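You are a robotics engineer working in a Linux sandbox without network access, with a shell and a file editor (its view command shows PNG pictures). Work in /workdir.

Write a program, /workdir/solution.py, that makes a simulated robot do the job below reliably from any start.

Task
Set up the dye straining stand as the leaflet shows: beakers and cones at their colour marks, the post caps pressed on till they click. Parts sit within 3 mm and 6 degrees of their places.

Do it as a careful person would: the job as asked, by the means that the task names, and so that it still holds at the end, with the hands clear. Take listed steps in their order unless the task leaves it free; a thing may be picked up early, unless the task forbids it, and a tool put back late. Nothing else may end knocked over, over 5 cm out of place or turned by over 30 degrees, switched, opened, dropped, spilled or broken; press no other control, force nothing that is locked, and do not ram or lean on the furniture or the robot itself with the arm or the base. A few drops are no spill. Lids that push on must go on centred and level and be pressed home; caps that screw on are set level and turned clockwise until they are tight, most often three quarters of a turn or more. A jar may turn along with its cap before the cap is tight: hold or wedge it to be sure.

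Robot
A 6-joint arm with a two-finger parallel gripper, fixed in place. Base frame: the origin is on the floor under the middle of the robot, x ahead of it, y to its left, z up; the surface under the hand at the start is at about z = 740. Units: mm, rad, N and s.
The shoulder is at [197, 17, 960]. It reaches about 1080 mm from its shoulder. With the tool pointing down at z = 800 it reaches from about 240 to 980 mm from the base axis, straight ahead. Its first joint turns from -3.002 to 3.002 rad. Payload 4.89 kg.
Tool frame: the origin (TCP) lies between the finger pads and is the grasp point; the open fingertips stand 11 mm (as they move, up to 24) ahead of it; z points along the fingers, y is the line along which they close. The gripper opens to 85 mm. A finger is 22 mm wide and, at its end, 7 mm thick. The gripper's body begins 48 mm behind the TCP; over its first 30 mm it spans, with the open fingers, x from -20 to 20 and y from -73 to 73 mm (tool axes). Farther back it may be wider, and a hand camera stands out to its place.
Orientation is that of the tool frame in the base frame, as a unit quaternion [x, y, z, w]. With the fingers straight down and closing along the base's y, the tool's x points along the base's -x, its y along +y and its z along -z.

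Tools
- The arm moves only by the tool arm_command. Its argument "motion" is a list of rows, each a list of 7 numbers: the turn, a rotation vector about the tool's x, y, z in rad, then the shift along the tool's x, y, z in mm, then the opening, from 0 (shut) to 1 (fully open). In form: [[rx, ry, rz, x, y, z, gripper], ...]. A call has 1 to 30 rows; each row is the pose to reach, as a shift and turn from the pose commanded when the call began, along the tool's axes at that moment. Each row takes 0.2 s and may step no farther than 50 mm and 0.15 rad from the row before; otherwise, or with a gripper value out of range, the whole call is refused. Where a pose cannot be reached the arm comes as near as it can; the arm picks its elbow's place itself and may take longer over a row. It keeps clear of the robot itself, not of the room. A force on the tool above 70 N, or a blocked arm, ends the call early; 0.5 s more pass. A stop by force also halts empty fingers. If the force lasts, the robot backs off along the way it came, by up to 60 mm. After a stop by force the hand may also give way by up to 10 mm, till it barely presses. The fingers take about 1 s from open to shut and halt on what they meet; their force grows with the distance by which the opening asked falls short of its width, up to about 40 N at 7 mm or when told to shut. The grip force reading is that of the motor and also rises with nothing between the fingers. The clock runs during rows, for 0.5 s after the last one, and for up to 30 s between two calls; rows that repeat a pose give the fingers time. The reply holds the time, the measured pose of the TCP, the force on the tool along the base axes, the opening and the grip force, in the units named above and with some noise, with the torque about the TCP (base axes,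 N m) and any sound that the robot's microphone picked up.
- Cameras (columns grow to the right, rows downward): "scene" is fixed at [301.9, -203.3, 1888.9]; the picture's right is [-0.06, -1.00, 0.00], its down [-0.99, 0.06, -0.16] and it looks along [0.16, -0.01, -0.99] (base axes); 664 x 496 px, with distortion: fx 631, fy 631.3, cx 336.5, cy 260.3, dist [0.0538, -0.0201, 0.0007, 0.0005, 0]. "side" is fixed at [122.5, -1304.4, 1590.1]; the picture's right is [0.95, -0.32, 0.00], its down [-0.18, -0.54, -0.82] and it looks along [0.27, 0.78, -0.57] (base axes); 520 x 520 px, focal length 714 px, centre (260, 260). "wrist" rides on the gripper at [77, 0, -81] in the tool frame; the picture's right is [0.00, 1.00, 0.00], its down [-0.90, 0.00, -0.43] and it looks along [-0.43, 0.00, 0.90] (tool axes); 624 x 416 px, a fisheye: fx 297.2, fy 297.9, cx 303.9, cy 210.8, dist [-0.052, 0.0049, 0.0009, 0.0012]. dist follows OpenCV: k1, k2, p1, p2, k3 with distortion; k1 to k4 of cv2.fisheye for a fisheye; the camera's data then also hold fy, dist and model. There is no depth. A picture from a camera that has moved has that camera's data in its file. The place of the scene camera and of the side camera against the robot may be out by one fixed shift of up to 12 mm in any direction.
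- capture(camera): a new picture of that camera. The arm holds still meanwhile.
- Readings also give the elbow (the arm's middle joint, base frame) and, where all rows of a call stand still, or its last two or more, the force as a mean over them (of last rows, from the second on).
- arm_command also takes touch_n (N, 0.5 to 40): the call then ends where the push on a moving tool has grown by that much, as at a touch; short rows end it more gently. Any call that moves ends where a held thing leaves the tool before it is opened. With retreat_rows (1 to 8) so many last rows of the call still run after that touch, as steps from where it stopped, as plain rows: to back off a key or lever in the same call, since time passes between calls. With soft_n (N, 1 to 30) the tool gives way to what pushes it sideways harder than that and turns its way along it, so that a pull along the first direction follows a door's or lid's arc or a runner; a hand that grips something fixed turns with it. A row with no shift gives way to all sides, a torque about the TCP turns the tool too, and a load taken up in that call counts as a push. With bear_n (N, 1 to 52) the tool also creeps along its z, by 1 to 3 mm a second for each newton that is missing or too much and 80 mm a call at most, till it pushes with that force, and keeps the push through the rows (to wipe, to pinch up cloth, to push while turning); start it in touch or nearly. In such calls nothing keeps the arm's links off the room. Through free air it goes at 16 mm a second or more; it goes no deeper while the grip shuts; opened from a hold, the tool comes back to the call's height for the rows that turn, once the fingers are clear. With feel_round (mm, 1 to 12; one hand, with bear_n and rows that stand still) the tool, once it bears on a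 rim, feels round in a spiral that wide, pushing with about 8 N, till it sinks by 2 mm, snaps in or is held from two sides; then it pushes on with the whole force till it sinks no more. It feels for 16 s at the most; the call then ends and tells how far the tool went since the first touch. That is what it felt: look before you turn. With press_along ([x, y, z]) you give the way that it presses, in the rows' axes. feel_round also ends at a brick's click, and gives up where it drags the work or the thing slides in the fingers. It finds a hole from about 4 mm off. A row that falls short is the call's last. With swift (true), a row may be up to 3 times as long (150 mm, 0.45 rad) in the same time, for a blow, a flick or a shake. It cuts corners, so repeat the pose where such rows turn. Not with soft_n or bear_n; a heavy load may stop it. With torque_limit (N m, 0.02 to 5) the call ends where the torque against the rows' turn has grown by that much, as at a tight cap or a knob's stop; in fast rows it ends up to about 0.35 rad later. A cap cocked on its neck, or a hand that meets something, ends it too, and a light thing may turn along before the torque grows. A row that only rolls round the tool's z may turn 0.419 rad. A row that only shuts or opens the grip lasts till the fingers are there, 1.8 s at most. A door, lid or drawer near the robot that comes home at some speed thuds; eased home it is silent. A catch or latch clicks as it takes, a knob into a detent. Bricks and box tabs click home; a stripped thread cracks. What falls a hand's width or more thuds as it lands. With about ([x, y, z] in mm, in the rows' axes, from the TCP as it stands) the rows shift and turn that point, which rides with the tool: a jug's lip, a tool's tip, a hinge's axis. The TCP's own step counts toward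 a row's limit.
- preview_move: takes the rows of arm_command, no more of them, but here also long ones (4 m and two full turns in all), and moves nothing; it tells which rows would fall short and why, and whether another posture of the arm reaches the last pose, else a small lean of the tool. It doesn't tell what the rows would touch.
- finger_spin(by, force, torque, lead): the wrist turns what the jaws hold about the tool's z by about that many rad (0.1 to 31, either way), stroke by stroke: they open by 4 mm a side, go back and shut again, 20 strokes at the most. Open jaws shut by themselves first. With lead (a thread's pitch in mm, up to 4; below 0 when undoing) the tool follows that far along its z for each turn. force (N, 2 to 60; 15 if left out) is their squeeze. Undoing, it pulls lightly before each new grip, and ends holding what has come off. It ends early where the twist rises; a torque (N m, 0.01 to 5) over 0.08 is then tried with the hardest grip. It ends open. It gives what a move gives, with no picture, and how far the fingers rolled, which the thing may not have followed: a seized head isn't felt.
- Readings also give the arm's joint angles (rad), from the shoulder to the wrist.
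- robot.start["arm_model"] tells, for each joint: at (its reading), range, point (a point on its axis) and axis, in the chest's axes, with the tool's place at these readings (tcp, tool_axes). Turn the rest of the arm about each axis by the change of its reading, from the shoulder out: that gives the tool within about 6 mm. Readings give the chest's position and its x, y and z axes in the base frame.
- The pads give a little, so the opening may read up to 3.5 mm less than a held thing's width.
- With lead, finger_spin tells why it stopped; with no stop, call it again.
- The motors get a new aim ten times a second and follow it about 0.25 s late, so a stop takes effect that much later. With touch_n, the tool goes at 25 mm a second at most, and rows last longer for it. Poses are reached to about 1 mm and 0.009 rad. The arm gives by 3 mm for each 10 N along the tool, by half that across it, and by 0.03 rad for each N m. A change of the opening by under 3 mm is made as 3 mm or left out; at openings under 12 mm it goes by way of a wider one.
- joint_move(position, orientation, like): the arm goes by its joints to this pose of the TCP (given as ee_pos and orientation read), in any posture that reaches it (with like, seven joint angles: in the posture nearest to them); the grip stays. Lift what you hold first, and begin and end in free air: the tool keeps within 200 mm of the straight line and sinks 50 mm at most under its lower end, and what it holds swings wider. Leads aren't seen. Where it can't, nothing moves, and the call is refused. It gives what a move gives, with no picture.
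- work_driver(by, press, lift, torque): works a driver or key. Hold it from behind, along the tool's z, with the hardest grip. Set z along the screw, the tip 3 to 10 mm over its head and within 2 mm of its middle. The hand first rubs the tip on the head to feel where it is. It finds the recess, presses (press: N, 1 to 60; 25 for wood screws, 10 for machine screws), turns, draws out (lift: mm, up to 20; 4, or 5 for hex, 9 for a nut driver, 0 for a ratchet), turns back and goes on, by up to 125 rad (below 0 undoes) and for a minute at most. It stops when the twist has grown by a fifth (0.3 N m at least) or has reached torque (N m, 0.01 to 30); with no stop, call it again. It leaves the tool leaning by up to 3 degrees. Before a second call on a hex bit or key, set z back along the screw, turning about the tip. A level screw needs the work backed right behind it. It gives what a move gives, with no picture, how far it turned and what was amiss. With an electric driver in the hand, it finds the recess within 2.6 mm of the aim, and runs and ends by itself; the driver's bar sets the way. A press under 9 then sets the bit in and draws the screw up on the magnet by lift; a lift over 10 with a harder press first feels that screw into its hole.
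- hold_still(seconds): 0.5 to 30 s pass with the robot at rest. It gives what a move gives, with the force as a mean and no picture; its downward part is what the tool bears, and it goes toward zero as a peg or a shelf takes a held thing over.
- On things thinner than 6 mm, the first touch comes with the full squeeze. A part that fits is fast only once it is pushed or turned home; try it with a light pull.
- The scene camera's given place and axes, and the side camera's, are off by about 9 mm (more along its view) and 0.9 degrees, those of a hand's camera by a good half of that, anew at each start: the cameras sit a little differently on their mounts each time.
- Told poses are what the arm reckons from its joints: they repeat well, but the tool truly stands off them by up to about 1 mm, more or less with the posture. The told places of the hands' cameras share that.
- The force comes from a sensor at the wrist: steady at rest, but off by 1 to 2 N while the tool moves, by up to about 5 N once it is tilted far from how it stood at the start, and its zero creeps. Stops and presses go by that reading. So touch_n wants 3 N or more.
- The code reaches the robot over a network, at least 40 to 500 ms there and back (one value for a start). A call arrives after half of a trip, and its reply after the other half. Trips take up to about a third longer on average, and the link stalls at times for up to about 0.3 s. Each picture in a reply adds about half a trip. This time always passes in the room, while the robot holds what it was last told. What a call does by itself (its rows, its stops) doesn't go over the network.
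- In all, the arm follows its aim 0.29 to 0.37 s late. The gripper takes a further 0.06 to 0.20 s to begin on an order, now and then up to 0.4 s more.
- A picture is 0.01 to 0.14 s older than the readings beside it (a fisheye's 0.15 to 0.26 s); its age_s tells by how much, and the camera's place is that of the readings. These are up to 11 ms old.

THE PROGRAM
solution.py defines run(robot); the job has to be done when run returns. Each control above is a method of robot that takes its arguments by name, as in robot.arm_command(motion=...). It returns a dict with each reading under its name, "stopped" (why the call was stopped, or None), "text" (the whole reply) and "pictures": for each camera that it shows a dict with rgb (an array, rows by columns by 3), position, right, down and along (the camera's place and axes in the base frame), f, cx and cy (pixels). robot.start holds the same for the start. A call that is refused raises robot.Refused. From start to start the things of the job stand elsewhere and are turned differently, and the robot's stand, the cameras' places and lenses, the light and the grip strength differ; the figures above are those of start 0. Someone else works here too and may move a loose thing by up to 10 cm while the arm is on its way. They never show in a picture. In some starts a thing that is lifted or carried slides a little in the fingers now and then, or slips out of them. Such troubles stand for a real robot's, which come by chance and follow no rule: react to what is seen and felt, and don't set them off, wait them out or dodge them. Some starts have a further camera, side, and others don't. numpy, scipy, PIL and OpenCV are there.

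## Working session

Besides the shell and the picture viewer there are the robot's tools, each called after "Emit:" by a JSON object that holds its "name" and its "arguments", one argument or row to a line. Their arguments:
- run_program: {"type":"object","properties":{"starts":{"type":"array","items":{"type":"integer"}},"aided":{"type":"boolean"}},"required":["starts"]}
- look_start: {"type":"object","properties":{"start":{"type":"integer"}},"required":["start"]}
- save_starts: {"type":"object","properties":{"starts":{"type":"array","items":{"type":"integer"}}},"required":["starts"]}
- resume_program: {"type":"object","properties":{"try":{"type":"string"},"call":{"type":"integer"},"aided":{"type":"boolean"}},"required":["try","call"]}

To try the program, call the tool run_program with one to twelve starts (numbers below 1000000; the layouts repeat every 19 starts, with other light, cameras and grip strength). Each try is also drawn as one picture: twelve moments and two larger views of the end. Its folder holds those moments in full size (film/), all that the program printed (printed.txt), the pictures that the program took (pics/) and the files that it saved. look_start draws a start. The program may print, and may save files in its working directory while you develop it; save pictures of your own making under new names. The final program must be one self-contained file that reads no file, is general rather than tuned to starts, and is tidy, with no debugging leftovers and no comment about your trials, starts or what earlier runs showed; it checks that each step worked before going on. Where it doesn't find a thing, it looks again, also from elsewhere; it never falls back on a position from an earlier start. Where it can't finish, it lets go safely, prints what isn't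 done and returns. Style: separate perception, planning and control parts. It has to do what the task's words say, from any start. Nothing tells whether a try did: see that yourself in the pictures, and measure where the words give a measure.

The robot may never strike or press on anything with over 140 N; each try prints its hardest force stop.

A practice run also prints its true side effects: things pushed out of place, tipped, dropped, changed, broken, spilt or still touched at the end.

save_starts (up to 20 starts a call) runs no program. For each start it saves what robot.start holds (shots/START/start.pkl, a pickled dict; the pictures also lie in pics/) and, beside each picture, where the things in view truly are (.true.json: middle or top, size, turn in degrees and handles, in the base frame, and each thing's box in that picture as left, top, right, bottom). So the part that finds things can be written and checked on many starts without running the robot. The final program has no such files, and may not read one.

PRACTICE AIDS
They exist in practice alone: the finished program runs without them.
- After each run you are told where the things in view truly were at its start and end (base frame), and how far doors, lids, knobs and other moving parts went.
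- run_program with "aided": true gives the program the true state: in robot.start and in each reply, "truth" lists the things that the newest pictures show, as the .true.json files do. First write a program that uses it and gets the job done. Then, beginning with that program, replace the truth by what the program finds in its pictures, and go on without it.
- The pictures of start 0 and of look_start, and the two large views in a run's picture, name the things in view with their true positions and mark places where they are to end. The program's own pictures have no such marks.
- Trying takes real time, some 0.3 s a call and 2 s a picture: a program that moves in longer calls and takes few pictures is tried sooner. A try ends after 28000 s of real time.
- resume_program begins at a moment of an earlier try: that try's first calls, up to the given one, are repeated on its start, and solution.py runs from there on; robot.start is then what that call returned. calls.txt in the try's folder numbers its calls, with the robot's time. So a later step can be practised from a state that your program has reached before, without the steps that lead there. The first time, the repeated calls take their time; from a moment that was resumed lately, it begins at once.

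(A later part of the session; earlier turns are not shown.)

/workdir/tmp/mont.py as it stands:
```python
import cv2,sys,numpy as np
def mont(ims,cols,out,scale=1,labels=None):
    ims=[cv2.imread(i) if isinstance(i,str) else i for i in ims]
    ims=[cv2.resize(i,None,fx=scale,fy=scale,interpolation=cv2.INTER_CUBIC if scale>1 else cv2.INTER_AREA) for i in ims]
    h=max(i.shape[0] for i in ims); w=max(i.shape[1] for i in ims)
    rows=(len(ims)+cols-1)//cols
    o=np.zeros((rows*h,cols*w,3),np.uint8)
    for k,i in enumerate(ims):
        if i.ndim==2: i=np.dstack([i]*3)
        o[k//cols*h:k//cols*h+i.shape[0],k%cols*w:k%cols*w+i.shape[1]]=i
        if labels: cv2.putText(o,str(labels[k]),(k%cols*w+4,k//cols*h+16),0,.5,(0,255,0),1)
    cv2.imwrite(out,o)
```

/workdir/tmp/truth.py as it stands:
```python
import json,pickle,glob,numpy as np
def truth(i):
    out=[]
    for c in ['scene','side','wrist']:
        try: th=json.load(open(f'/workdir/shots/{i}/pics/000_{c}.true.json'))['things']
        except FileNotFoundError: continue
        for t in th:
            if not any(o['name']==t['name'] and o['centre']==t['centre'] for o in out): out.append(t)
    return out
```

View /workdir/tmp/a.png

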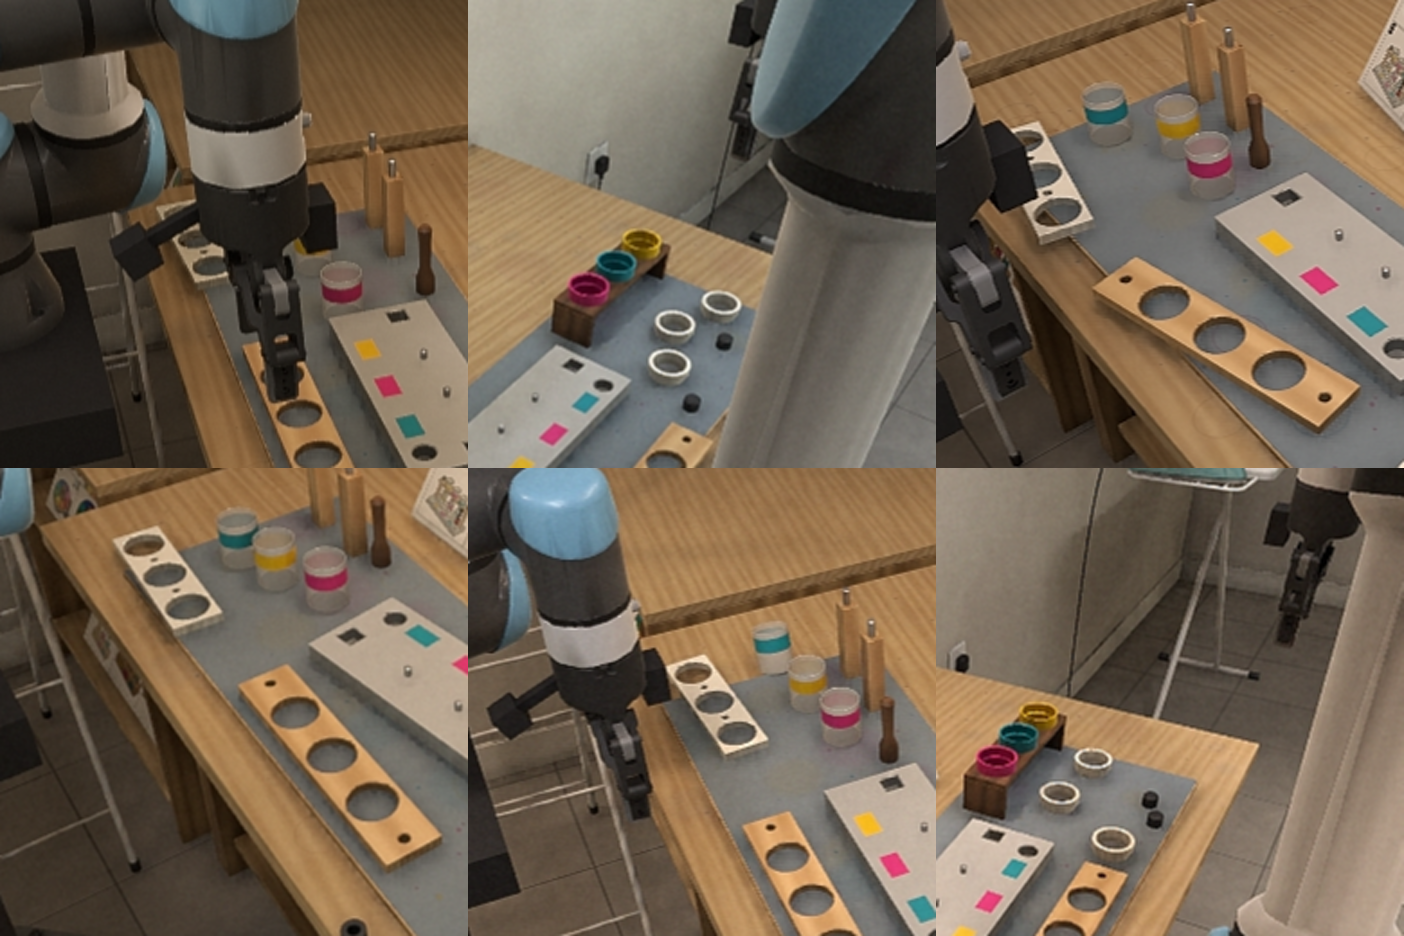

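```bash
mkdir -p /workdir/src; cd /workdir; cat > src/a_geometry.py <<'E'
"""Assembles the dye straining stand with one arm and its hand camera.

The file has five parts: geometry, the kit's shapes, perception, planning and control.
Lengths are in mm, poses are 4 x 4 matrices in the robot's base frame.
"""
import time
from dataclasses import dataclass

import cv2
import numpy as np
from scipy.spatial.transform import Rotation

# ======================================================================================
# Geometry
# ======================================================================================

X, Y, Z = np.eye(3)


def unit(v):
    return v / np.maximum(np.linalg.norm(v, axis=-1, keepdims=True), 1e-9)


def dot(a, b):
    return np.einsum("...i,...i->...", a, b)


def pose(place=(0, 0, 0), axes=np.eye(3)):
    out = np.eye(4)
    out[:3, :3], out[:3, 3] = axes, place
    return out


def turn(axis, degrees):
    return pose(axes=Rotation.from_rotvec(np.radians(degrees) * unit(np.array(axis, float))).as_matrix())


def shift(x=0.0, y=0.0, z=0.0):
    return pose((x, y, z))


def inverse(frame):
    return pose(-frame[:3, :3].T @ frame[:3, 3], frame[:3, :3].T)


def apply(frame, points):
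    return np.asarray(points, float) @ frame[:3, :3].T + frame[:3, 3]


def rotation_vector(frame):
    return Rotation.from_matrix(frame[:3, :3]).as_rotvec()


def nudged(frame, step, about):
    """The frame shifted by step[:3] and turned by step[3:] about a point."""
    axes = Rotation.from_rotvec(step[3:]).as_matrix()
    return pose(about + step[:3] - axes @ about, axes) @ frame


def angle(a, b):
    return np.degrees(np.arccos(np.clip(unit(a) @ unit(b), -1, 1)))


def heading(vector):
    return np.degrees(np.arctan2(vector[1], vector[0]))


def aligning(a, b):
    """The smallest turn that takes direction a to direction b."""
    axis = np.cross(a, b)
    if np.linalg.norm(axis) < 1e-9:
        axis = np.cross(a, X if abs(a[0]) < 0.9 else Y)
    return turn(axis, angle(a, b))


def between(a, b, share):
    """The pose that lies that share of the way from a to b."""
    part = Rotation.from_rotvec(share * rotation_vector(inverse(a) @ b)).as_matrix()
    return pose(a[:3, 3] + share * (b[:3, 3] - a[:3, 3]), a[:3, :3] @ part)


def box_distance(points, middle, half):
    gap = np.abs(points - middle) - half
    return np.linalg.norm(np.maximum(gap, 0), axis=-1) + np.minimum(gap.max(axis=-1), 0)


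def circle(count):
    a = (np.arange(count) + 0.5) * 2 * np.pi / count
    return np.stack([np.cos(a), np.sin(a), np.zeros(count)], axis=1)

E
cat > src/b_shapes.py <<'E'

# ======================================================================================
# The kit's shapes
# ======================================================================================

# A cue weighs red, green and blue so that it is higher on a thing than beside it.
LIGHT = np.array([0.33, 0.34, 0.33])
WOOD = np.array([1.0, 0.0, -0.9])
CUES = {"yellow": np.array([0.4, 0.5, -0.9]), "pink": np.array([0.6, -0.8, 0.2]),
        "teal": np.array([-0.9, 0.45, 0.45])}
SPACING = 2.5
EDGE, PAINT, RIDGE = 0, 1, 2


class Shape:
    """A rigid thing: the edges that show in a picture, its solid and points on its skin.

    Each edge sample holds its place, its tangent, and for both faces that meet there
    the outward normal and the way into that face.
    """

    def __init__(self, name, cue, height, symmetry=0):
        self.name, self.cue, self.height, self.symmetry = name, cue, height, symmetry
        self.middle = np.array([0, 0, height / 2])
        self.samples, self.limbs, self.solids, self.hollows, self.skin = [], [], [], [], []
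        self.translucent = False

    def add_edge(self, place, tangent, normals, ways, kind=EDGE, cue=None):
        fields = (place, tangent, *normals, *ways, self.cue if cue is None else cue, (kind, 0, 0))
        self.samples.append(np.stack([np.broadcast_to(f, place.shape) for f in fields], axis=1))

    def add_line(self, a, b, normals, ways, spacing=SPACING, **look):
        a, b = np.array(a, float), np.array(b, float)
        length = np.linalg.norm(b - a)
        along = np.linspace(1.5, length - 1.5, max(2, int(length / spacing)))
        self.add_edge(a + along[:, None] * unit(b - a), unit(b - a), normals, ways, **look)

    def add_ring(self, centre, radius, normals, ways, **look):
        """Normals and ways are given as (outward, upward)."""
        out = circle(max(20, int(2 * np.pi * radius / SPACING)))
        normals, ways = ([r * out + z * Z for r, z in pairs] for pairs in (normals, ways))
        self.add_edge(centre + radius * out, np.cross(Z, out), normals, ways, **look)

    def add_box(self, middle, half, edges=True, spacing=SPACING):
        middle, half = np.array(middle, float), np.array(half, float)
        self.solids.append(lambda p: box_distance(p, middle, half))
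        grid = np.stack(np.meshgrid(*[np.linspace(-h, h, int(h / 2.5) + 2) for h in half]), -1).reshape(-1, 3)
        self.skin.append(middle + grid[box_distance(grid, 0, half) > -1e-6])
        for k in range(3 if edges else 0):
            along, first, second = np.roll(np.eye(3), -k, axis=0)
            for a in (first, -first):
                for b in (second, -second):
                    corner = middle + (a + b) * half
                    self.add_line(corner - along * half, corner + along * half, (a, b), (-b, -a), spacing)

    def add_bore(self, x, y, radius, low, high, edges=True):
        def distance(p):
            return np.maximum(np.hypot(p[..., 0] - x, p[..., 1] - y) - radius, low - p[..., 2])
        self.hollows.append(distance)
        if edges:
            self.add_ring((x, y, high), radius, ((0, 1), (-1, 0)), ((1, 0), (0, -1)))

    def add_mark(self, x, y, z, half, cue):
        middle, half = np.array([x, y, z], float), np.array([*half, 0.0])
        for out, along in ((X, Y), (-X, Y), (Y, X), (-Y, X)):
            self.add_line(middle + (out - along) * half, middle + (out + along) * half,
                          (Z, Z), (-out, out), kind=PAINT, cue=cue)

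    def add_turned(self, profile, rings=(), limbs=(), at=(0, 0), cue=None):
        """A solid of revolution. Its (radius, height) profile runs counter-clockwise."""
        profile, centre = np.array(profile, float), np.array([*at, 0.0])
        sides = np.roll(profile, -1, axis=0) - profile
        ways = unit(sides)
        normals = ways[:, ::-1] * (1, -1)
        for k in rings:
            self.add_ring(centre + profile[k, 1] * Z, profile[k, 0], (normals[k - 1], normals[k]),
                          (-ways[k - 1], ways[k]), cue=cue)
        for k in limbs:
            self.add_limb(profile[k], profile[k] + sides[k], centre, cue)
        for start, side in zip(profile, sides):
            for radius, z in np.linspace(start, start + side, int(np.linalg.norm(side) / 4) + 2)[:-1]:
                if radius > 0:
                    self.skin.append(centre + z * Z + radius * circle(max(8, int(1.5 * radius))))
        self.solids.append(turned_distance(profile, centre))

    def add_limb(self, start, end, centre=np.zeros(3), cue=None):
        """A round wall, whose outline depends on where it is seen from."""
        start, end = np.array(start, float), np.array(end, float)
        length = np.linalg.norm(end - start)
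        way = (end - start) / length
        for along in np.linspace(1, length - 1, max(2, int(length / 1.5))):
            self.limbs.append([*centre[:2], *(start + along * way), *way, *(self.cue if cue is None else cue)])

    def finish(self):
        self.samples = np.concatenate(self.samples or [np.zeros((0, 8, 3))])
        self.limbs = np.array(self.limbs).reshape(-1, 9)
        self.skin = np.concatenate(self.skin)
        self.skin = self.skin[self.distance(self.skin) < 0.5]
        self.radius = np.linalg.norm(self.skin - self.middle, axis=1).max()
        return self

    def distance(self, points):
        out = np.min([solid(points) for solid in self.solids], axis=0)
        for hollow in self.hollows:
            out = np.maximum(out, -hollow(points))
        return out


def turned_distance(profile, centre, cell=0.2, border=6.0):
    """The signed distance to a solid of revolution, tabulated over radius and height."""
    low = np.array([0, profile[:, 1].min() - border])
    count = np.ceil((profile.max(axis=0) + border - low) / cell).astype(int)
    inside = np.zeros(count[::-1], np.uint8)
    cv2.fillPoly(inside, [np.round((profile - low) / cell).astype(np.int32)], 1)
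    table = cell * (cv2.distanceTransform(1 - inside, cv2.DIST_L2, 5) - cv2.distanceTransform(inside, cv2.DIST_L2, 5))

    def distance(points):
        flat = np.stack([np.hypot(points[..., 0] - centre[0], points[..., 1] - centre[1]), points[..., 2]], -1)
        index = (flat - low) / cell
        held = np.clip(index, 0, count - 1)
        near = table[(held[..., 1] + 0.5).astype(int), (held[..., 0] + 0.5).astype(int)]
        return near + cell * np.linalg.norm(index - held, axis=-1)
    return distance

E
cat > src/d_measure.py <<'E'

# ======================================================================================
# Perception: cameras and the fitting of shapes to pictures
# ======================================================================================

NOMINAL_TILT = np.degrees(np.arcsin(0.43))
NOMINAL_MOUNT = shift(77, 0, -81) @ turn(Y, -NOMINAL_TILT) @ turn(Z, 90)


@dataclass
class Body:
    """A shape at a pose."""
    shape: Shape
    pose: np.ndarray

    @property
    def middle(self):
        return apply(self.pose, self.shape.middle)

    @property
    def axis(self):
        return self.pose[:3, 2]

    @property
    def skin(self):
        return apply(self.pose, self.shape.skin)

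    def distance(self, points):
        return self.shape.distance(apply(inverse(self.pose), points))

    def at(self, new_pose):
        return Body(self.shape, new_pose)


class View:
    """One picture of the hand camera, with the pose that the tool had."""

    def __init__(self, picture, mount, opening):
        told = pose(picture["position"], np.column_stack([picture[k] for k in ("right", "down", "along")]))
        told[:3, :3] = Rotation.from_matrix(told[:3, :3]).as_matrix()
        self.tool = told @ inverse(NOMINAL_MOUNT)
        self.mount, self.opening = mount, opening
        self.focal = np.array([picture["f"], picture.get("fy", picture["f"])], float)
        self.centre = np.array([picture["cx"], picture["cy"]], float)
        self.bend = np.array(picture.get("dist", np.zeros(4)), float)
        self.fisheye = picture.get("model") == "fisheye"
        self.rgb = np.ascontiguousarray(picture["rgb"])
        self.lit = self.lit_part()

    @property
    def camera(self):
        return self.tool @ self.mount

    @property
    def image(self):
        return cv2.GaussianBlur(self.rgb.astype(np.float32), (0, 0), 0.7)

    def lit_part(self):
        """The picture less its border and the black corners outside the lens' circle."""
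        height, width = self.rgb.shape[:2]
        rows, columns = np.mgrid[:height, :width]
        reach = np.hypot(columns - self.centre[0], rows - self.centre[1])
        bright = cv2.blur(self.rgb.max(axis=2), (3, 3)) > 35
        lit = reach < np.percentile(reach[bright], 99.7) - 3 if bright.any() else bright
        lit[:3], lit[-3:], lit[:, :3], lit[:, -3:] = False, False, False, False
        return lit

    def project(self, points):
        local = apply(inverse(self.camera), points)
        across = np.maximum(np.hypot(local[..., 0], local[..., 1]), 1e-9)
        theta = np.minimum(np.arctan2(across, local[..., 2]), 1.5)
        k = self.bend
        if self.fisheye:
            t2 = theta ** 2
            radius = theta * (1 + t2 * (k[0] + t2 * (k[1] + t2 * (k[2] + t2 * k[3]))))
        else:
            radius = np.tan(theta)
            radius = radius * (1 + k[0] * radius ** 2 + k[1] * np.minimum(radius, 1) ** 4)
        return local[..., :2] * (radius / across)[..., None] * self.focal + self.centre

    def shows(self, pixels):
        height, width = self.lit.shape
        return self.lit[np.clip(pixels[..., 1], 0, height - 1).astype(int),
                        np.clip(pixels[..., 0], 0, width - 1).astype(int)]


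def sample(image, pixels, method=cv2.INTER_LINEAR):
    pixels = pixels.astype(np.float32)
    return cv2.remap(image, pixels[..., 0], pixels[..., 1], method, borderMode=cv2.BORDER_REPLICATE)


def hidden(points, eye, body, margin):
    """Which of the points the body hides from the eye, were it thicker by the margin."""
    into = inverse(body.pose)
    points, eye = apply(into, points), apply(into, eye)
    ways, lengths = unit(eye - points), np.linalg.norm(eye - points, axis=1)
    offset = body.shape.middle - points
    nearest = dot(offset, ways)
    inside = (body.shape.radius + max(margin, 0)) ** 2 - dot(offset, offset) + nearest ** 2
    chord = np.sqrt(np.maximum(inside, 0))
    gone, end = np.maximum(nearest - chord, 1.0), np.minimum(nearest + chord, lengths)
    out = np.zeros(len(points), bool)
    live = np.flatnonzero(gone < end)
    while len(live):
        gap = body.shape.distance(points[live] + gone[live, None] * ways[live]) - margin
        out[live[gap < 0]] = True
        gone[live] += np.maximum(gap, 1.5)
        live = live[(gap >= 0) & (gone[live] < end[live])]
    return out


class Outline:
    """The edges of a body that one view shows, in the body's own frame."""

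    def __init__(self, body, view, others=(), every=1):
        shape, into = body.shape, inverse(body.pose)
        eye, up = apply(into, view.camera[:3, 3]), into[:3, :3] @ Z
        fields = [np.concatenate(pair)[::every] for pair in
                  zip(self.fixed_edges(shape, eye, up), self.limb_edges(shape, eye))]
        places = apply(body.pose, fields[0])
        self.possible = len(places)
        keep = np.flatnonzero(view.shows(view.project(places)))
        blockers = [] if shape.translucent else [(body, -0.45)]
        for other, margin in blockers + [(other, 1.2) for other in others]:
            keep = keep[~hidden(places[keep], view.camera[:3, 3], other, margin)]
        self.place, self.tangent, self.way, self.cue, self.lit, self.kind = (f[keep] for f in fields)
        self.view = view

    @staticmethod
    def fixed_edges(shape, eye, up):
        place, tangent, normal1, normal2, way1, way2, cue, kind = shape.samples.transpose(1, 0, 2)
        kind, sight = kind[:, 0], unit(eye - place)
        facing1, facing2 = dot(normal1, sight), dot(normal2, sight)
        crease = (facing1 > 0.12) & (facing2 > 0.12) & (kind == EDGE)
        rise1, rise2 = normal1 @ up, normal2 @ up
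        first = np.where(crease, rise1 > rise2, facing1 >= facing2)
        way = np.where(first[:, None], way1, way2)
        lit = (np.where(first, rise1, rise2) > 0.6) & (kind == EDGE)
        keep = np.where(crease, np.abs(rise1 - rise2) > 0.5, np.maximum(facing1, facing2) > 0.2)
        keep &= lit | (kind != EDGE) | shape.outlined
        keep |= kind == RIDGE
        cue = np.where(crease[:, None], LIGHT, cue)
        return [f[keep] for f in (place, tangent, way, cue, lit & shape.outlined_by_light, kind)]

    @staticmethod
    def limb_edges(shape, eye):
        x, y, radius, z, outward, upward = shape.limbs[:, :6].T
        across = np.hypot(eye[0] - x, eye[1] - y)
        cosine = (radius + (eye[2] - z) * outward / np.maximum(upward, 1e-6)) / np.maximum(across, 1e-6)
        keep = np.flatnonzero(np.abs(cosine) < 0.9)
        spread = np.arccos(cosine[keep])
        keep, spread = np.tile(keep, 2), np.concatenate([spread, -spread])
        bearing = np.arctan2(eye[1] - y, eye[0] - x)[keep] + spread
        out = np.stack([np.cos(bearing), np.sin(bearing), 0 * bearing], axis=1)
        place = np.stack([x, y, z], axis=1)[keep] + radius[keep, None] * out
        tangent = outward[keep, None] * out + upward[keep, None] * Z
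        return place, tangent, -out, shape.limbs[keep, 6:], np.zeros(len(keep), bool), np.zeros(len(keep))

    def responses(self, at, image, reach):
        """How strongly each edge shows at half-pixel steps across its expected place."""
        view = self.view
        place = apply(at, self.place)
        sight = place - view.camera[:3, 3]
        across = unit(np.cross(self.tangent @ at[:3, :3].T, sight))
        across *= np.where(dot(across, self.way @ at[:3, :3].T) < 0, -1, 1)[:, None]
        scale = view.focal[0] / np.linalg.norm(sight, axis=1)
        pixel = view.project(place)
        step = view.project(place + across / scale[:, None]) - pixel
        offsets = np.arange(-reach - 2.5, reach + 2.6, 0.5)
        pixels = pixel[:, None] + offsets[:, None] * step[:, None]
        colours = sample(image, pixels, cv2.INTER_CUBIC)
        cue, light = np.einsum("nkc,nc->nk", colours, self.cue), colours @ LIGHT
        response = cue[:, 6:-2] - cue[:, 2:-6]
        response[self.lit] = np.maximum(response, light[:, 6:-2] - light[:, 2:-6])[self.lit]
        ridge = self.kind == RIDGE
        response[ridge] = (light[:, 4:-4] - np.maximum(light[:, :-8], light[:, 8:]) / 2
                           - (light[:, :-8] + light[:, 8:]) / 4)[ridge] * 2
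        response /= 0.12 * light.mean(axis=1, keepdims=True) + 5
        return place, across, scale, offsets[4:-4], response * view.shows(pixels[:, 4:-4])

    def match(self, at, image, reach):
        """For each sample: place, way across, pixels per mm, offset of the edge found, and its weight."""
        place, across, scale, offsets, response = self.responses(at, image, reach)
        inner = response[:, 1:-1]
        peak = (inner >= response[:, :-2]) & (inner > response[:, 2:])
        merit = peak * np.sqrt(np.maximum(inner, 0)) / (1 + (offsets[1:-1] / reach) ** 2)
        rows, best = np.arange(len(place)), merit.argmax(axis=1) + 1
        before, top, after = (response[rows, best + k] for k in (-1, 0, 1))
        offset = offsets[best] + 0.25 * np.clip((after - before) / np.maximum(2 * top - before - after, 1e-6), -1, 1)
        return place, across, scale, offset, np.clip((top - 0.25) / 0.5, 0, 1) * (merit.max(axis=1) > 0)


def lever(place, across, scale, about):
    """How far each edge moves in the picture for a shift and a turn about a point."""
    return np.hstack([across, np.cross(place - about, across)]) * scale[:, None]


def trust(offset, weight, reach):
    return weight / (1 + (offset / (0.3 * reach)) ** 2) ** 2

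E
cat > tmp/dims.py <<'E'
import sys,pickle; sys.path.insert(0,'/workdir/tmp')
from mont import mont
for f in ('a_geometry','b_shapes','d_measure'): exec(open(f'/workdir/src/{f}.py').read())
Shape.outlined=False; Shape.outlined_by_light=True
np.set_printoptions(precision=2,suppress=True,linewidth=160)
L=pickle.load(open('/workdir/runs/004_start0/log.pkl','rb'))
V=[View(o['pictures']['wrist'],NOMINAL_MOUNT.copy(),85) for o in L]
def draw(v,bodies,others=(),sc=3,crop=True):
    im=cv2.resize(v.rgb[...,::-1],None,fx=sc,fy=sc,interpolation=cv2.INTER_CUBIC); allp=[]
    for b in bodies:
        o=Outline(b,v,others)
        if not len(o.place): continue
        px=(v.project(apply(b.pose,o.place))+.5)*sc-.5; allp.append(px)
        pl,ac,s,off,w=o.match(b.pose,v.image,3)
        for p,a,ww in zip(px,off,w): cv2.circle(im,tuple(np.round(p).astype(int)),1,(0,255,0) if abs(a)<.8 and ww>.3 else (0,0,255),-1)
    if crop and allp:
        a=np.vstack(allp); lo=np.maximum(a.min(0)-25,0).astype(int); hi=(a.max(0)+25).astype(int); im=im[lo[1]:hi[1],lo[0]:hi[0]]
    return im
def base(d):
    s=Shape('base',LIGHT,33,1); h=d['h']
    s.add_box((0,0,h/2),(d['l'],d['w'],h/2))
    for k,c in zip((-1,0,1),('yellow','pink','teal')): s.add_mark(k*d['mp'],d['mv'],h,(d['ma'],d['mb']),CUES[c])
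    s.add_bore(d['ru'],d['rv'],d['rr'],8,h)
    for k in (-1,1):
        s.add_mark(k*d['su'],d['sv'],h,(d['sa'],d['sa']),-LIGHT)
    return s.finish()
def fitdims(make,d,free,T,views,dof=(0,1,2,3,4,5),calib=False,reaches=(12,8,5,3,2,2),others=lambda v:(),quiet=False):
    """Gauss-Newton over pose, dimensions and, if asked, the camera mount."""
    d=dict(d)
    for reach in reaches:
      for it in range(2):
        b=Body(make(d),T); alts=[Body(make({**d,k:d[k]+.02}),T) for k in free]
        A=[];r=[];W=[]
        for v in views:
            o=Outline(b,v,others(v))
            if len(o.place)<5: continue
            pl,ac,s,off,w=o.match(T,v.image,reach)
            J=[lever(pl,ac,s,T[:3,3])[:,list(dof)]]
            eye=apply(inverse(T),v.camera[:3,3])
            for a in alts:
                P=np.vstack([a.shape.samples[:,0],Outline.limb_edges(a.shape,eye)[0]])
                from scipy.spatial import cKDTree
                q=P[cKDTree(P).query(o.place)[1]]
                J.append(np.clip(dot((q-o.place)@T[:3,:3].T,ac)/.02,-3,3)[:,None]*s[:,None])
            if calib:
                R=v.tool[:3,:3]; l=lever(pl,ac,s,v.camera[:3,3]); J.append(-np.hstack([l[:,:3]@R,l[:,3:]@R]))
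            A.append(np.hstack(J)); r.append(off); W.append(trust(off,w,reach))
        A=np.vstack(A);r=np.concatenate(r);W=np.concatenate(W)
        x=np.linalg.solve(A.T@(A*W[:,None])+np.eye(A.shape[1])*(30 if reach>6 else .5),A.T@(W*r))
        st=np.zeros(6); st[list(dof)]=x[:len(dof)]; T=nudged(T,st,T[:3,3])
        if reach<=8:
            for k,dx in zip(free,x[len(dof):]): d[k]+=dx
        if calib:
            M=nudged(views[0].mount,x[-6:],views[0].mount[:3,3])
            for v in V: v.mount=M
    if not quiet: print(b.shape.name,'pos',T[:3,3],'yaw %.2f tilt %.2f'%(heading(T[:3,0]),angle(T[:3,2],Z)),'rms %.2f'%np.sqrt((W*r*r).sum()/W.sum()),'sup %.2f'%np.mean((np.abs(r)<1)&(W>.1)),{k:round(float(v),2) for k,v in d.items()})
    return d,T
def P(x,y,z,yaw=0): return shift(x,y,z)@turn(Z,yaw)
db=dict(h=20,l=150,w=60,mp=74,mv=-35,ma=18,mb=11,ru=118,rv=-35,rr=13.5,su=128,sv=20,sa=12.5)
if __name__=='__main__':
    T=P(483,-240,749,-90)
    vs=[V[k] for k in (0,1,2,3,4,5,6,8,9,10,12,14,15)]
    db,T=fitdims(base,db,[],T,vs,calib=True,reaches=(16,12,8,8))
    db,T=fitdims(base,db,[k for k in db if k!='h'],T,vs,calib=True,reaches=(8,5,4,3,2,2))
    print(V[0].mount[:3,3],np.degrees(rotation_vector(inverse(NOMINAL_MOUNT)@V[0].mount)))
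    pickle.dump((V[0].mount,db,T),open('/workdir/tmp/cal0.pkl','wb'))
    mont([draw(V[k],[Body(base(db),T)],sc=2.5) for k in (2,4)],1,'/workdir/tmp/a.png')
E
time python3 tmp/dims.py
```

```text
base pos [ 483.32 -238.57  751.69] yaw -89.80 tilt 0.12 rms 0.57 sup 0.81 {'h': 20.0, 'l': 150.0, 'w': 60.0, 'mp': 74.0, 'mv': -35.0, 'ma': 18.0, 'mb': 11.0, 'ru': 118.0, 'rv': -35.0, 'rr': 13.5, 'su': 128.0, 'sv': 20.0, 'sa': 12.5}
base pos [ 483.28 -239.07  751.5 ] yaw -89.79 tilt 0.09 rms 0.21 sup 0.88 {'h': 20.0, 'l': 150.1, 'w': 59.92, 'mp': 73.99, 'mv': -35.71, 'ma': 17.87, 'mb': 10.87, 'ru': 117.82, 'rv': -36.58, 'rr': 12.56, 'su': 127.7, 'sv': 17.13, 'sa': 11.34}
[ 82.15  -1.92 -79.11] [-0.11  0.44  0.18]
real	0m4.785s
user	0m5.617s
sys	0m0.273s
```

View /workdir/tmp/a.png

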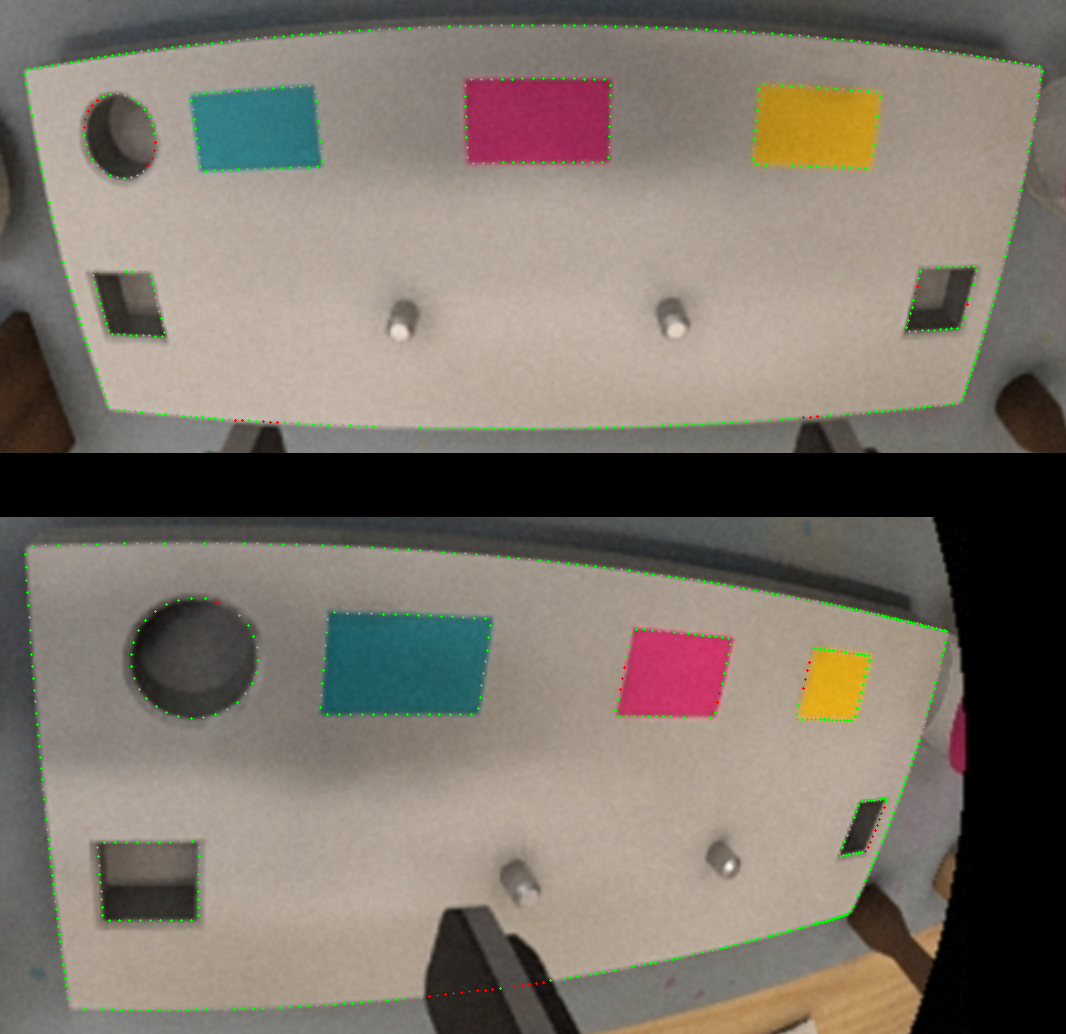

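```bash
cd /workdir; cat > src/g_arm.py <<'E'

# ======================================================================================
# Control: the arm
# ======================================================================================

FULL_OPENING = 85.0


class Arm:
    """Moves the tool to poses in the base frame and keeps the last readings."""

    def __init__(self, robot):
        self.robot = robot
        self.reading = robot.start
        self.mount = NOMINAL_MOUNT.copy()
        self.bias = np.zeros(3)
        self.aim = self.measured
        self.grip = FULL_OPENING

    @property
    def measured(self):
        axes = Rotation.from_quat(self.reading["orientation"]).as_matrix()
        return pose(np.array(self.reading["ee_pos"]) + self.bias, axes)

    @property
    def opening(self):
        return self.reading["opening"]

    @property
    def force(self):
        return np.array(self.reading["force"])

    @property
    def joints(self):
        return np.array(self.reading["joint angles"])

    def rows_to(self, targets, step, swing):
        rows, last = [], self.aim
        for target in targets:
            change = inverse(last) @ target
            count = int(np.ceil(max(np.linalg.norm(change[:3, 3]) / step,
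                                    np.linalg.norm(rotation_vector(change)) / swing, 0.5)))
            rows += [between(last, target, (k + 1) / count) for k in range(count)]
            last = target
        return rows

    def send(self, poses, **options):
        changes = [inverse(self.aim) @ p for p in poses]
        motion = [[*map(float, rotation_vector(c)), *map(float, c[:3, 3]), self.grip / FULL_OPENING] for c in changes]
        self.reading = self.robot.arm_command(motion=motion, **options)
        self.aim = poses[-1]
        gap = np.linalg.norm(self.measured[:3, 3] - self.aim[:3, 3])
        twist = np.linalg.norm(rotation_vector(inverse(self.aim) @ self.measured))
        arrived = not self.reading["stopped"] and gap < 4 and twist < 0.03
        if not arrived:
            self.aim = self.measured
        return arrived

    def move(self, *targets, step=45.0, swing=0.13, **options):
        """Goes through the poses in straight lines. Tells whether it got to the last one."""
        rows = self.rows_to(targets, step, swing)
        return all(self.send(rows[k:k + 30], **options) for k in range(0, len(rows), 30))

    def set_grip(self, opening):
        self.grip = float(np.clip(opening, 0, FULL_OPENING))
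        self.send([self.aim])

    def look(self):
        time.sleep(0.3)
        view = View(self.robot.capture(camera="wrist")["pictures"]["wrist"], self.mount, self.opening)
        return view

E
cat > tmp/devhead.py <<'E'
import pickle,sys
np.set_printoptions(precision=2,suppress=True,linewidth=170)
LOG=open('dev.txt','w',buffering=1)
def dprint(*a): print(*a,file=LOG)
def down(x,y,z,yaw=0,pitch=0,roll=0): return shift(x,y,z)@turn(Z,yaw)@turn(Y,180)@turn(Y,pitch)@turn(X,roll)
E
cat > tmp/explore2.py <<'E'
def run(robot):
    a=Arm(robot); log=[]
    T={}
    for t in robot.start['truth']: T.setdefault(t['name'],[]).append(np.array(t['centre']))
    def shot(p,tag,cam=None):
        ok=a.move(p); time.sleep(.3)
        o=robot.capture(camera='wrist'); v=View(o['pictures']['wrist'],a.mount,a.opening)
        log.append(dict(tag=tag,pic=o['pictures']['wrist'],opening=a.opening,aim=a.aim,reading=a.reading))
        if cam: log[-1]['extra']=[robot.capture(camera=c)['pictures'][c] for c in cam]
        dprint(len(log)-1,tag,ok,a.opening,'cam-aim',v.tool[:3,3]-p[:3,3],'cam-ee',v.tool[:3,3]-a.measured[:3,3],np.degrees(rotation_vector(inverse(p)@v.tool)),a.force,a.joints)
    def via(p):
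        u=a.aim.copy(); u[2,3]=max(u[2,3],950); w=p.copy(); w[2,3]=max(w[2,3],950); a.move(u,w)
    b=T['stand base'][0]; x,y=b[:2]
    a.move(down(*a.aim[:2,3],1100))
    for dy in (-330,0,330): shot(down(x-100,y+dy,1080,0,10),'survey',['scene'] if dy==0 else None)
    via(down(x,y,900))
    for yaw,pitch,z in ((0,0,900),(0,25,900),(0,-20,900),(85,0,900),(-90,0,900),(-170,0,900)): shot(down(x,y,z,yaw,pitch),'calib',['side','scene'] if pitch==0 else None)
    a.move(down(x,y,900,-90),down(x,y,900))
    for g in (85,58,40,22,0):
        a.set_grip(g); shot(down(x-45,y-37,815,0),'fingers')
    a.set_grip(85)
    for name,dz in (('well plate',840),('bridge',860),('post cap',800),('mesh sieve',820),('teal filter cone',880),('pink beaker',880),('pestle',900),('square post',930)):
        c=T[name][-1]
        for k,yaw in enumerate((0,-90,80)):
            p=down(c[0],c[1],dz,yaw)@shift(-10 if k else 20,0,0)
            if name in ('pink beaker','pestle') and k: p[2,3]=915
            if k==0: via(p)
            shot(p,name)
    pickle.dump(log,open('log.pkl','wb'))
E
cat src/a_geometry.py src/b_shapes.py src/d_measure.py src/g_arm.py tmp/devhead.py tmp/explore2.py > solution.py
```

```text
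(no output)
```

Emit:
{"name": "run_program", "arguments": {
  "starts": [8,10],
  "aided": true
}}

```text
start 8: the program ran to its end; ended at 171 s after 102 calls; force stops 0; side effects: none; picture: runs/005_start8/film.png
truly, at the start (base frame, mm): stand base middle [532.0, -378.0, 765.0], turned 100.0 degrees; well plate middle [377.0, -16.0, 755.0], turned -93.0 degrees; bridge middle [391.0, -391.0, 755.0], turned -90.0 degrees; square post middle [593.0, -9.0, 816.0], turned -90.0 degrees; square post middle [594.0, -89.0, 816.0], turned -90.0 degrees; yellow beaker middle [489.0, -87.0, 778.0], turned -90.0 degrees; yellow filter cone middle [594.0, -768.0, 789.0], turned -90.0 degrees; mesh sieve middle [483.0, -602.0, 759.0], turned -90.0 degrees; pink beaker middle [517.0, -157.0, 778.0], turned -118.0 degrees; pink filter cone middle [593.0, -620.0, 789.0], turned -90.0 degrees; mesh sieve middle [483.0, -688.0, 759.0], turned -90.0 degrees; teal beaker middle [473.0, -22.0, 778.0], turned 1.0 degrees; teal filter cone middle [593.0, -694.0, 789.0], turned -90.0 degrees; mesh sieve middle [518.0, -766.0, 759.0], turned -97.0 degrees; pestle middle [606.0, -129.0, 795.0], turned -154.0 degrees; post cap middle [307.0, -574.0, 749.0], turned 169.0 degrees
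truly, at the end (base frame, mm): stand base middle [532.0, -378.0, 765.0], turned 100.0 degrees; well plate middle [377.0, -16.0, 755.0], turned -93.0 degrees; bridge middle [391.0, -391.0, 755.0], turned -90.0 degrees; square post middle [593.0, -9.0, 816.0], turned -90.0 degrees; square post middle [594.0, -89.0, 816.0], turned -90.0 degrees; yellow beaker middle [489.0, -87.0, 778.0], turned -90.0 degrees; yellow filter cone middle [604.0, -770.0, 789.0], turned -84.0 degrees; mesh sieve middle [483.0, -602.0, 759.0], turned -90.0 degrees; pink beaker middle [517.0, -157.0, 778.0], turned -118.0 degrees; pink filter cone middle [595.0, -623.0, 789.0], turned -87.0 degrees; mesh sieve middle [483.0, -688.0, 759.0], turned -90.0 degrees; teal beaker middle [473.0, -22.0, 778.0], turned 1.0 degrees; teal filter cone middle [598.0, -696.0, 789.0], turned -87.0 degrees; mesh sieve middle [518.0, -766.0, 759.0], turned -97.0 degrees; pestle middle [606.0, -129.0, 795.0], turned -154.0 degrees; post cap middle [307.0, -574.0, 749.0], turned 169.0 degrees

start 10: the program ran to its end; ended at 171 s after 102 calls; force stops 0; side effects: none; picture: runs/005_start10/film.png
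truly, at the start (base frame, mm): stand base middle [530.0, -240.0, 765.0], turned -90.0 degrees; well plate middle [358.0, 82.0, 755.0], turned 94.0 degrees; bridge middle [345.0, -211.0, 754.0], turned -89.0 degrees; square post middle [600.0, 140.0, 816.0], turned -90.0 degrees; square post middle [600.0, 60.0, 816.0], turned -90.0 degrees; yellow beaker middle [450.0, 75.0, 778.0], turned -46.0 degrees; yellow filter cone middle [595.0, -619.0, 789.0], turned -90.0 degrees; mesh sieve middle [485.0, -452.0, 759.0], turned -90.0 degrees; pink beaker middle [535.0, 38.0, 778.0], turned 65.0 degrees; pink filter cone middle [595.0, -471.0, 789.0], turned -90.0 degrees; mesh sieve middle [514.0, -571.0, 759.0], turned 17.0 degrees; teal beaker middle [492.0, 180.0, 778.0], turned 66.0 degrees; teal filter cone middle [595.0, -545.0, 789.0], turned -90.0 degrees; mesh sieve middle [397.0, -628.0, 759.0], turned 105.0 degrees; pestle middle [470.0, -46.0, 795.0], turned 25.0 degrees; post cap middle [395.0, -480.0, 758.0], turned -90.0 degrees
truly, at the end (base frame, mm): stand base middle [530.0, -240.0, 765.0], turned -90.0 degrees; well plate middle [358.0, 82.0, 755.0], turned 94.0 degrees; bridge middle [345.0, -211.0, 754.0], turned -89.0 degrees; square post middle [600.0, 140.0, 816.0], turned -90.0 degrees; square post middle [600.0, 60.0, 816.0], turned -90.0 degrees; yellow beaker middle [450.0, 75.0, 778.0], turned -46.0 degrees; yellow filter cone middle [595.0, -619.0, 789.0], turned -90.0 degrees; mesh sieve middle [485.0, -452.0, 759.0], turned -90.0 degrees; pink beaker middle [535.0, 38.0, 778.0], turned 65.0 degrees; pink filter cone middle [595.0, -471.0, 789.0], turned -90.0 degrees; mesh sieve middle [514.0, -571.0, 759.0], turned 17.0 degrees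; teal beaker middle [492.0, 180.0, 778.0], turned 66.0 degrees; teal filter cone middle [595.0, -545.0, 789.0], turned -90.0 degrees; mesh sieve middle [397.0, -628.0, 759.0], turned 105.0 degrees; pestle middle [470.0, -46.0, 795.0], turned 25.0 degrees; post cap middle [395.0, -480.0, 758.0], turned -90.0 degrees
```

```bash
cd /workdir; cut -c1-190 runs/005_start10/dev.txt | sed -n '1,15p'; sed -n '23,26p' runs/005_start8/dev.txt | cut -c1-190; cat > tmp/q.py <<'E'
import sys,pickle; sys.path.insert(0,'/workdir/tmp')
from mont import *
L=pickle.load(open('runs/005_start10/log.pkl','rb')); M=pickle.load(open('runs/005_start8/log.pkl','rb'))
I=[o['pic']['rgb'][...,::-1] for o in L]; J=[o['pic']['rgb'][...,::-1] for o in M]
g=lambda im:(255*(im/255)**.6).astype(np.uint8)
mont([g(I[9][200:]),g(I[10][200:]),g(I[11][200:]),g(I[12][200:]),g(I[13][200:]),g(J[9][200:])],2,'tmp/a.png',1.5)
mont([I[0],I[1],I[2],J[20],I[17],J[27]],3,'tmp/b.png',.9)
E
python3 tmp/q.py
```

```text
0 survey True 85.2 cam-aim [-1.23 -1.27 -0.93] cam-ee [-1.33 -1.17 -0.73] [ 0.13 -0.19  0.06] [-0.2 -0.1 -0.2] [-1.14  0.48  0.    1.11  1.53  1.73 -1.13]
1 survey True 85.2 cam-aim [-0.5  -1.37 -0.68] cam-ee [-0.8  -1.47 -0.38] [-0.12  0.04 -0.04] [-0.1  0.  -0.1] [-0.81 -0.07  0.    1.78  1.59  1.7  -0.81]
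2 survey True 85.2 cam-aim [-0.52 -1.21 -0.4 ] cam-ee [-1.02 -0.91 -0.5 ] [-0.1   0.05 -0.03] [-0.3 -0.3  0.1] [-0.11 -0.21  0.    1.88  1.5   1.59 -0.11]
3 calib True 85.2 cam-aim [-0.73 -1.59 -0.73] cam-ee [-1.33 -1.19 -0.73] [0.02 0.09 0.05] [0.  0.  0.3] [-0.73  0.23  0.    1.98  2.2   1.57 -0.73]
4 calib True 85.2 cam-aim [-0.8  -1.73 -0.34] cam-ee [-1.1  -1.13 -0.34] [-0.06 -0.19  0.08] [ 0.  -0.1  0. ] [-0.62  0.41  0.    1.67  1.73  1.81 -0.57]
5 calib True 85.2 cam-aim [-0.55 -2.1  -0.99] cam-ee [-1.05 -1.3  -1.19] [0.13 0.12 0.16] [-1.   0.4  0.4] [-0.85  0.14  0.    2.21  2.59  1.31 -0.82]
6 calib True 85.2 cam-aim [ 0.65 -2.35 -1.09] cam-ee [ 0.05 -2.15 -0.69] [-0.18 -0.08 -0.02] [ 0.   0.1 -0.1] [-0.73  0.23  0.    1.98  2.2   1.57 -2.21]
7 calib True 85.2 cam-aim [ 0.35 -0.19 -0.81] cam-ee [-0.35  0.21 -0.51] [ 0.07 -0.06 -0.04] [-0.2 -0.3  0.1] [-0.73  0.23  0.    1.98  2.21  1.57  0.84]
8 calib True 85.2 cam-aim [ 1.53 -1.   -0.79] cam-ee [ 0.93 -0.6  -0.59] [ 0.19 -0.16  0.34] [-0.5  0.2  0.1] [-0.73  0.23  0.    1.98  2.2   1.57  2.24]
9 fingers True 85.2 cam-aim [-1.07 -0.98 -0.78] cam-ee [-1.07 -0.88 -0.78] [-0.1  -0.16  0.16] [-0.4 -0.2 -0.3] [-0.85  0.34  0.    2.12  2.46  1.57 -0.85]
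10 fingers True 58.5 cam-aim [-1.07 -0.97 -0.79] cam-ee [-1.07 -1.07 -0.59] [-0.09 -0.16  0.15] [-0.1  0.1  0.2] [-0.85  0.34  0.    2.12  2.46  1.57 -0.84]
11 fingers True 40.5 cam-aim [-1.07 -0.97 -0.79] cam-ee [-1.07 -1.07 -0.59] [-0.09 -0.16  0.15] [ 0.3 -0.2 -0.3] [-0.85  0.34  0.    2.12  2.46  1.57 -0.84]
12 fingers True 22.5 cam-aim [-1.07 -0.97 -0.79] cam-ee [-1.07 -1.07 -0.69] [-0.09 -0.16  0.15] [-0.5  0.  -0.2] [-0.85  0.34  0.    2.12  2.46  1.57 -0.84]
13 fingers True 0.0 cam-aim [-1.07 -0.97 -0.79] cam-ee [-1.07 -1.07 -0.69] [-0.09 -0.16  0.15] [ 0.  -0.3 -0.5] [-0.85  0.34  0.    2.12  2.46  1.57 -0.84]
14 well plate True 85.2 cam-aim [-0.2  -0.8  -0.81] cam-ee [-0.8  -0.9  -1.11] [-0.07 -0.14  0.15] [-0.2  0.3  0.1] [-0.19 -0.26  0.    2.65  2.4   1.57 -0.19]
22 post cap True 85.1 cam-aim [ 1.22 -1.1  -0.44] cam-ee [ 0.56 -0.65 -0.04] [-0.09 -0.05 -0.15] [ 1.1 -0.2  0.2] [-1.37  0.56  0.    1.8   2.36  1.57 -2.77]
23 mesh sieve True 85.1 cam-aim [ 1.75 -0.75 -0.24] cam-ee [ 0.65 -0.45 -0.14] [-0.23  0.18 -0.1 ] [0.6 0.3 0.3] [-1.2   1.15  0.    0.59  1.74  1.57 -1.2 ]
24 mesh sieve True 85.1 cam-aim [ 1.79 -0.93  0.03] cam-ee [ 0.39 -0.53  0.13] [0.17 0.05 0.05] [ 0.4  0.5 -0.4] [-1.19  1.24  0.    0.41  1.66  1.57  0.39]
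25 mesh sieve True 85.1 cam-aim [ 1.61 -0.72 -0.38] cam-ee [ 0.44 -0.27  0.02] [0.06 0.06 0.01] [ 0.8 -0.2  0.7] [-1.18  1.16  0.    0.59  1.75  1.57 -2.57]
```

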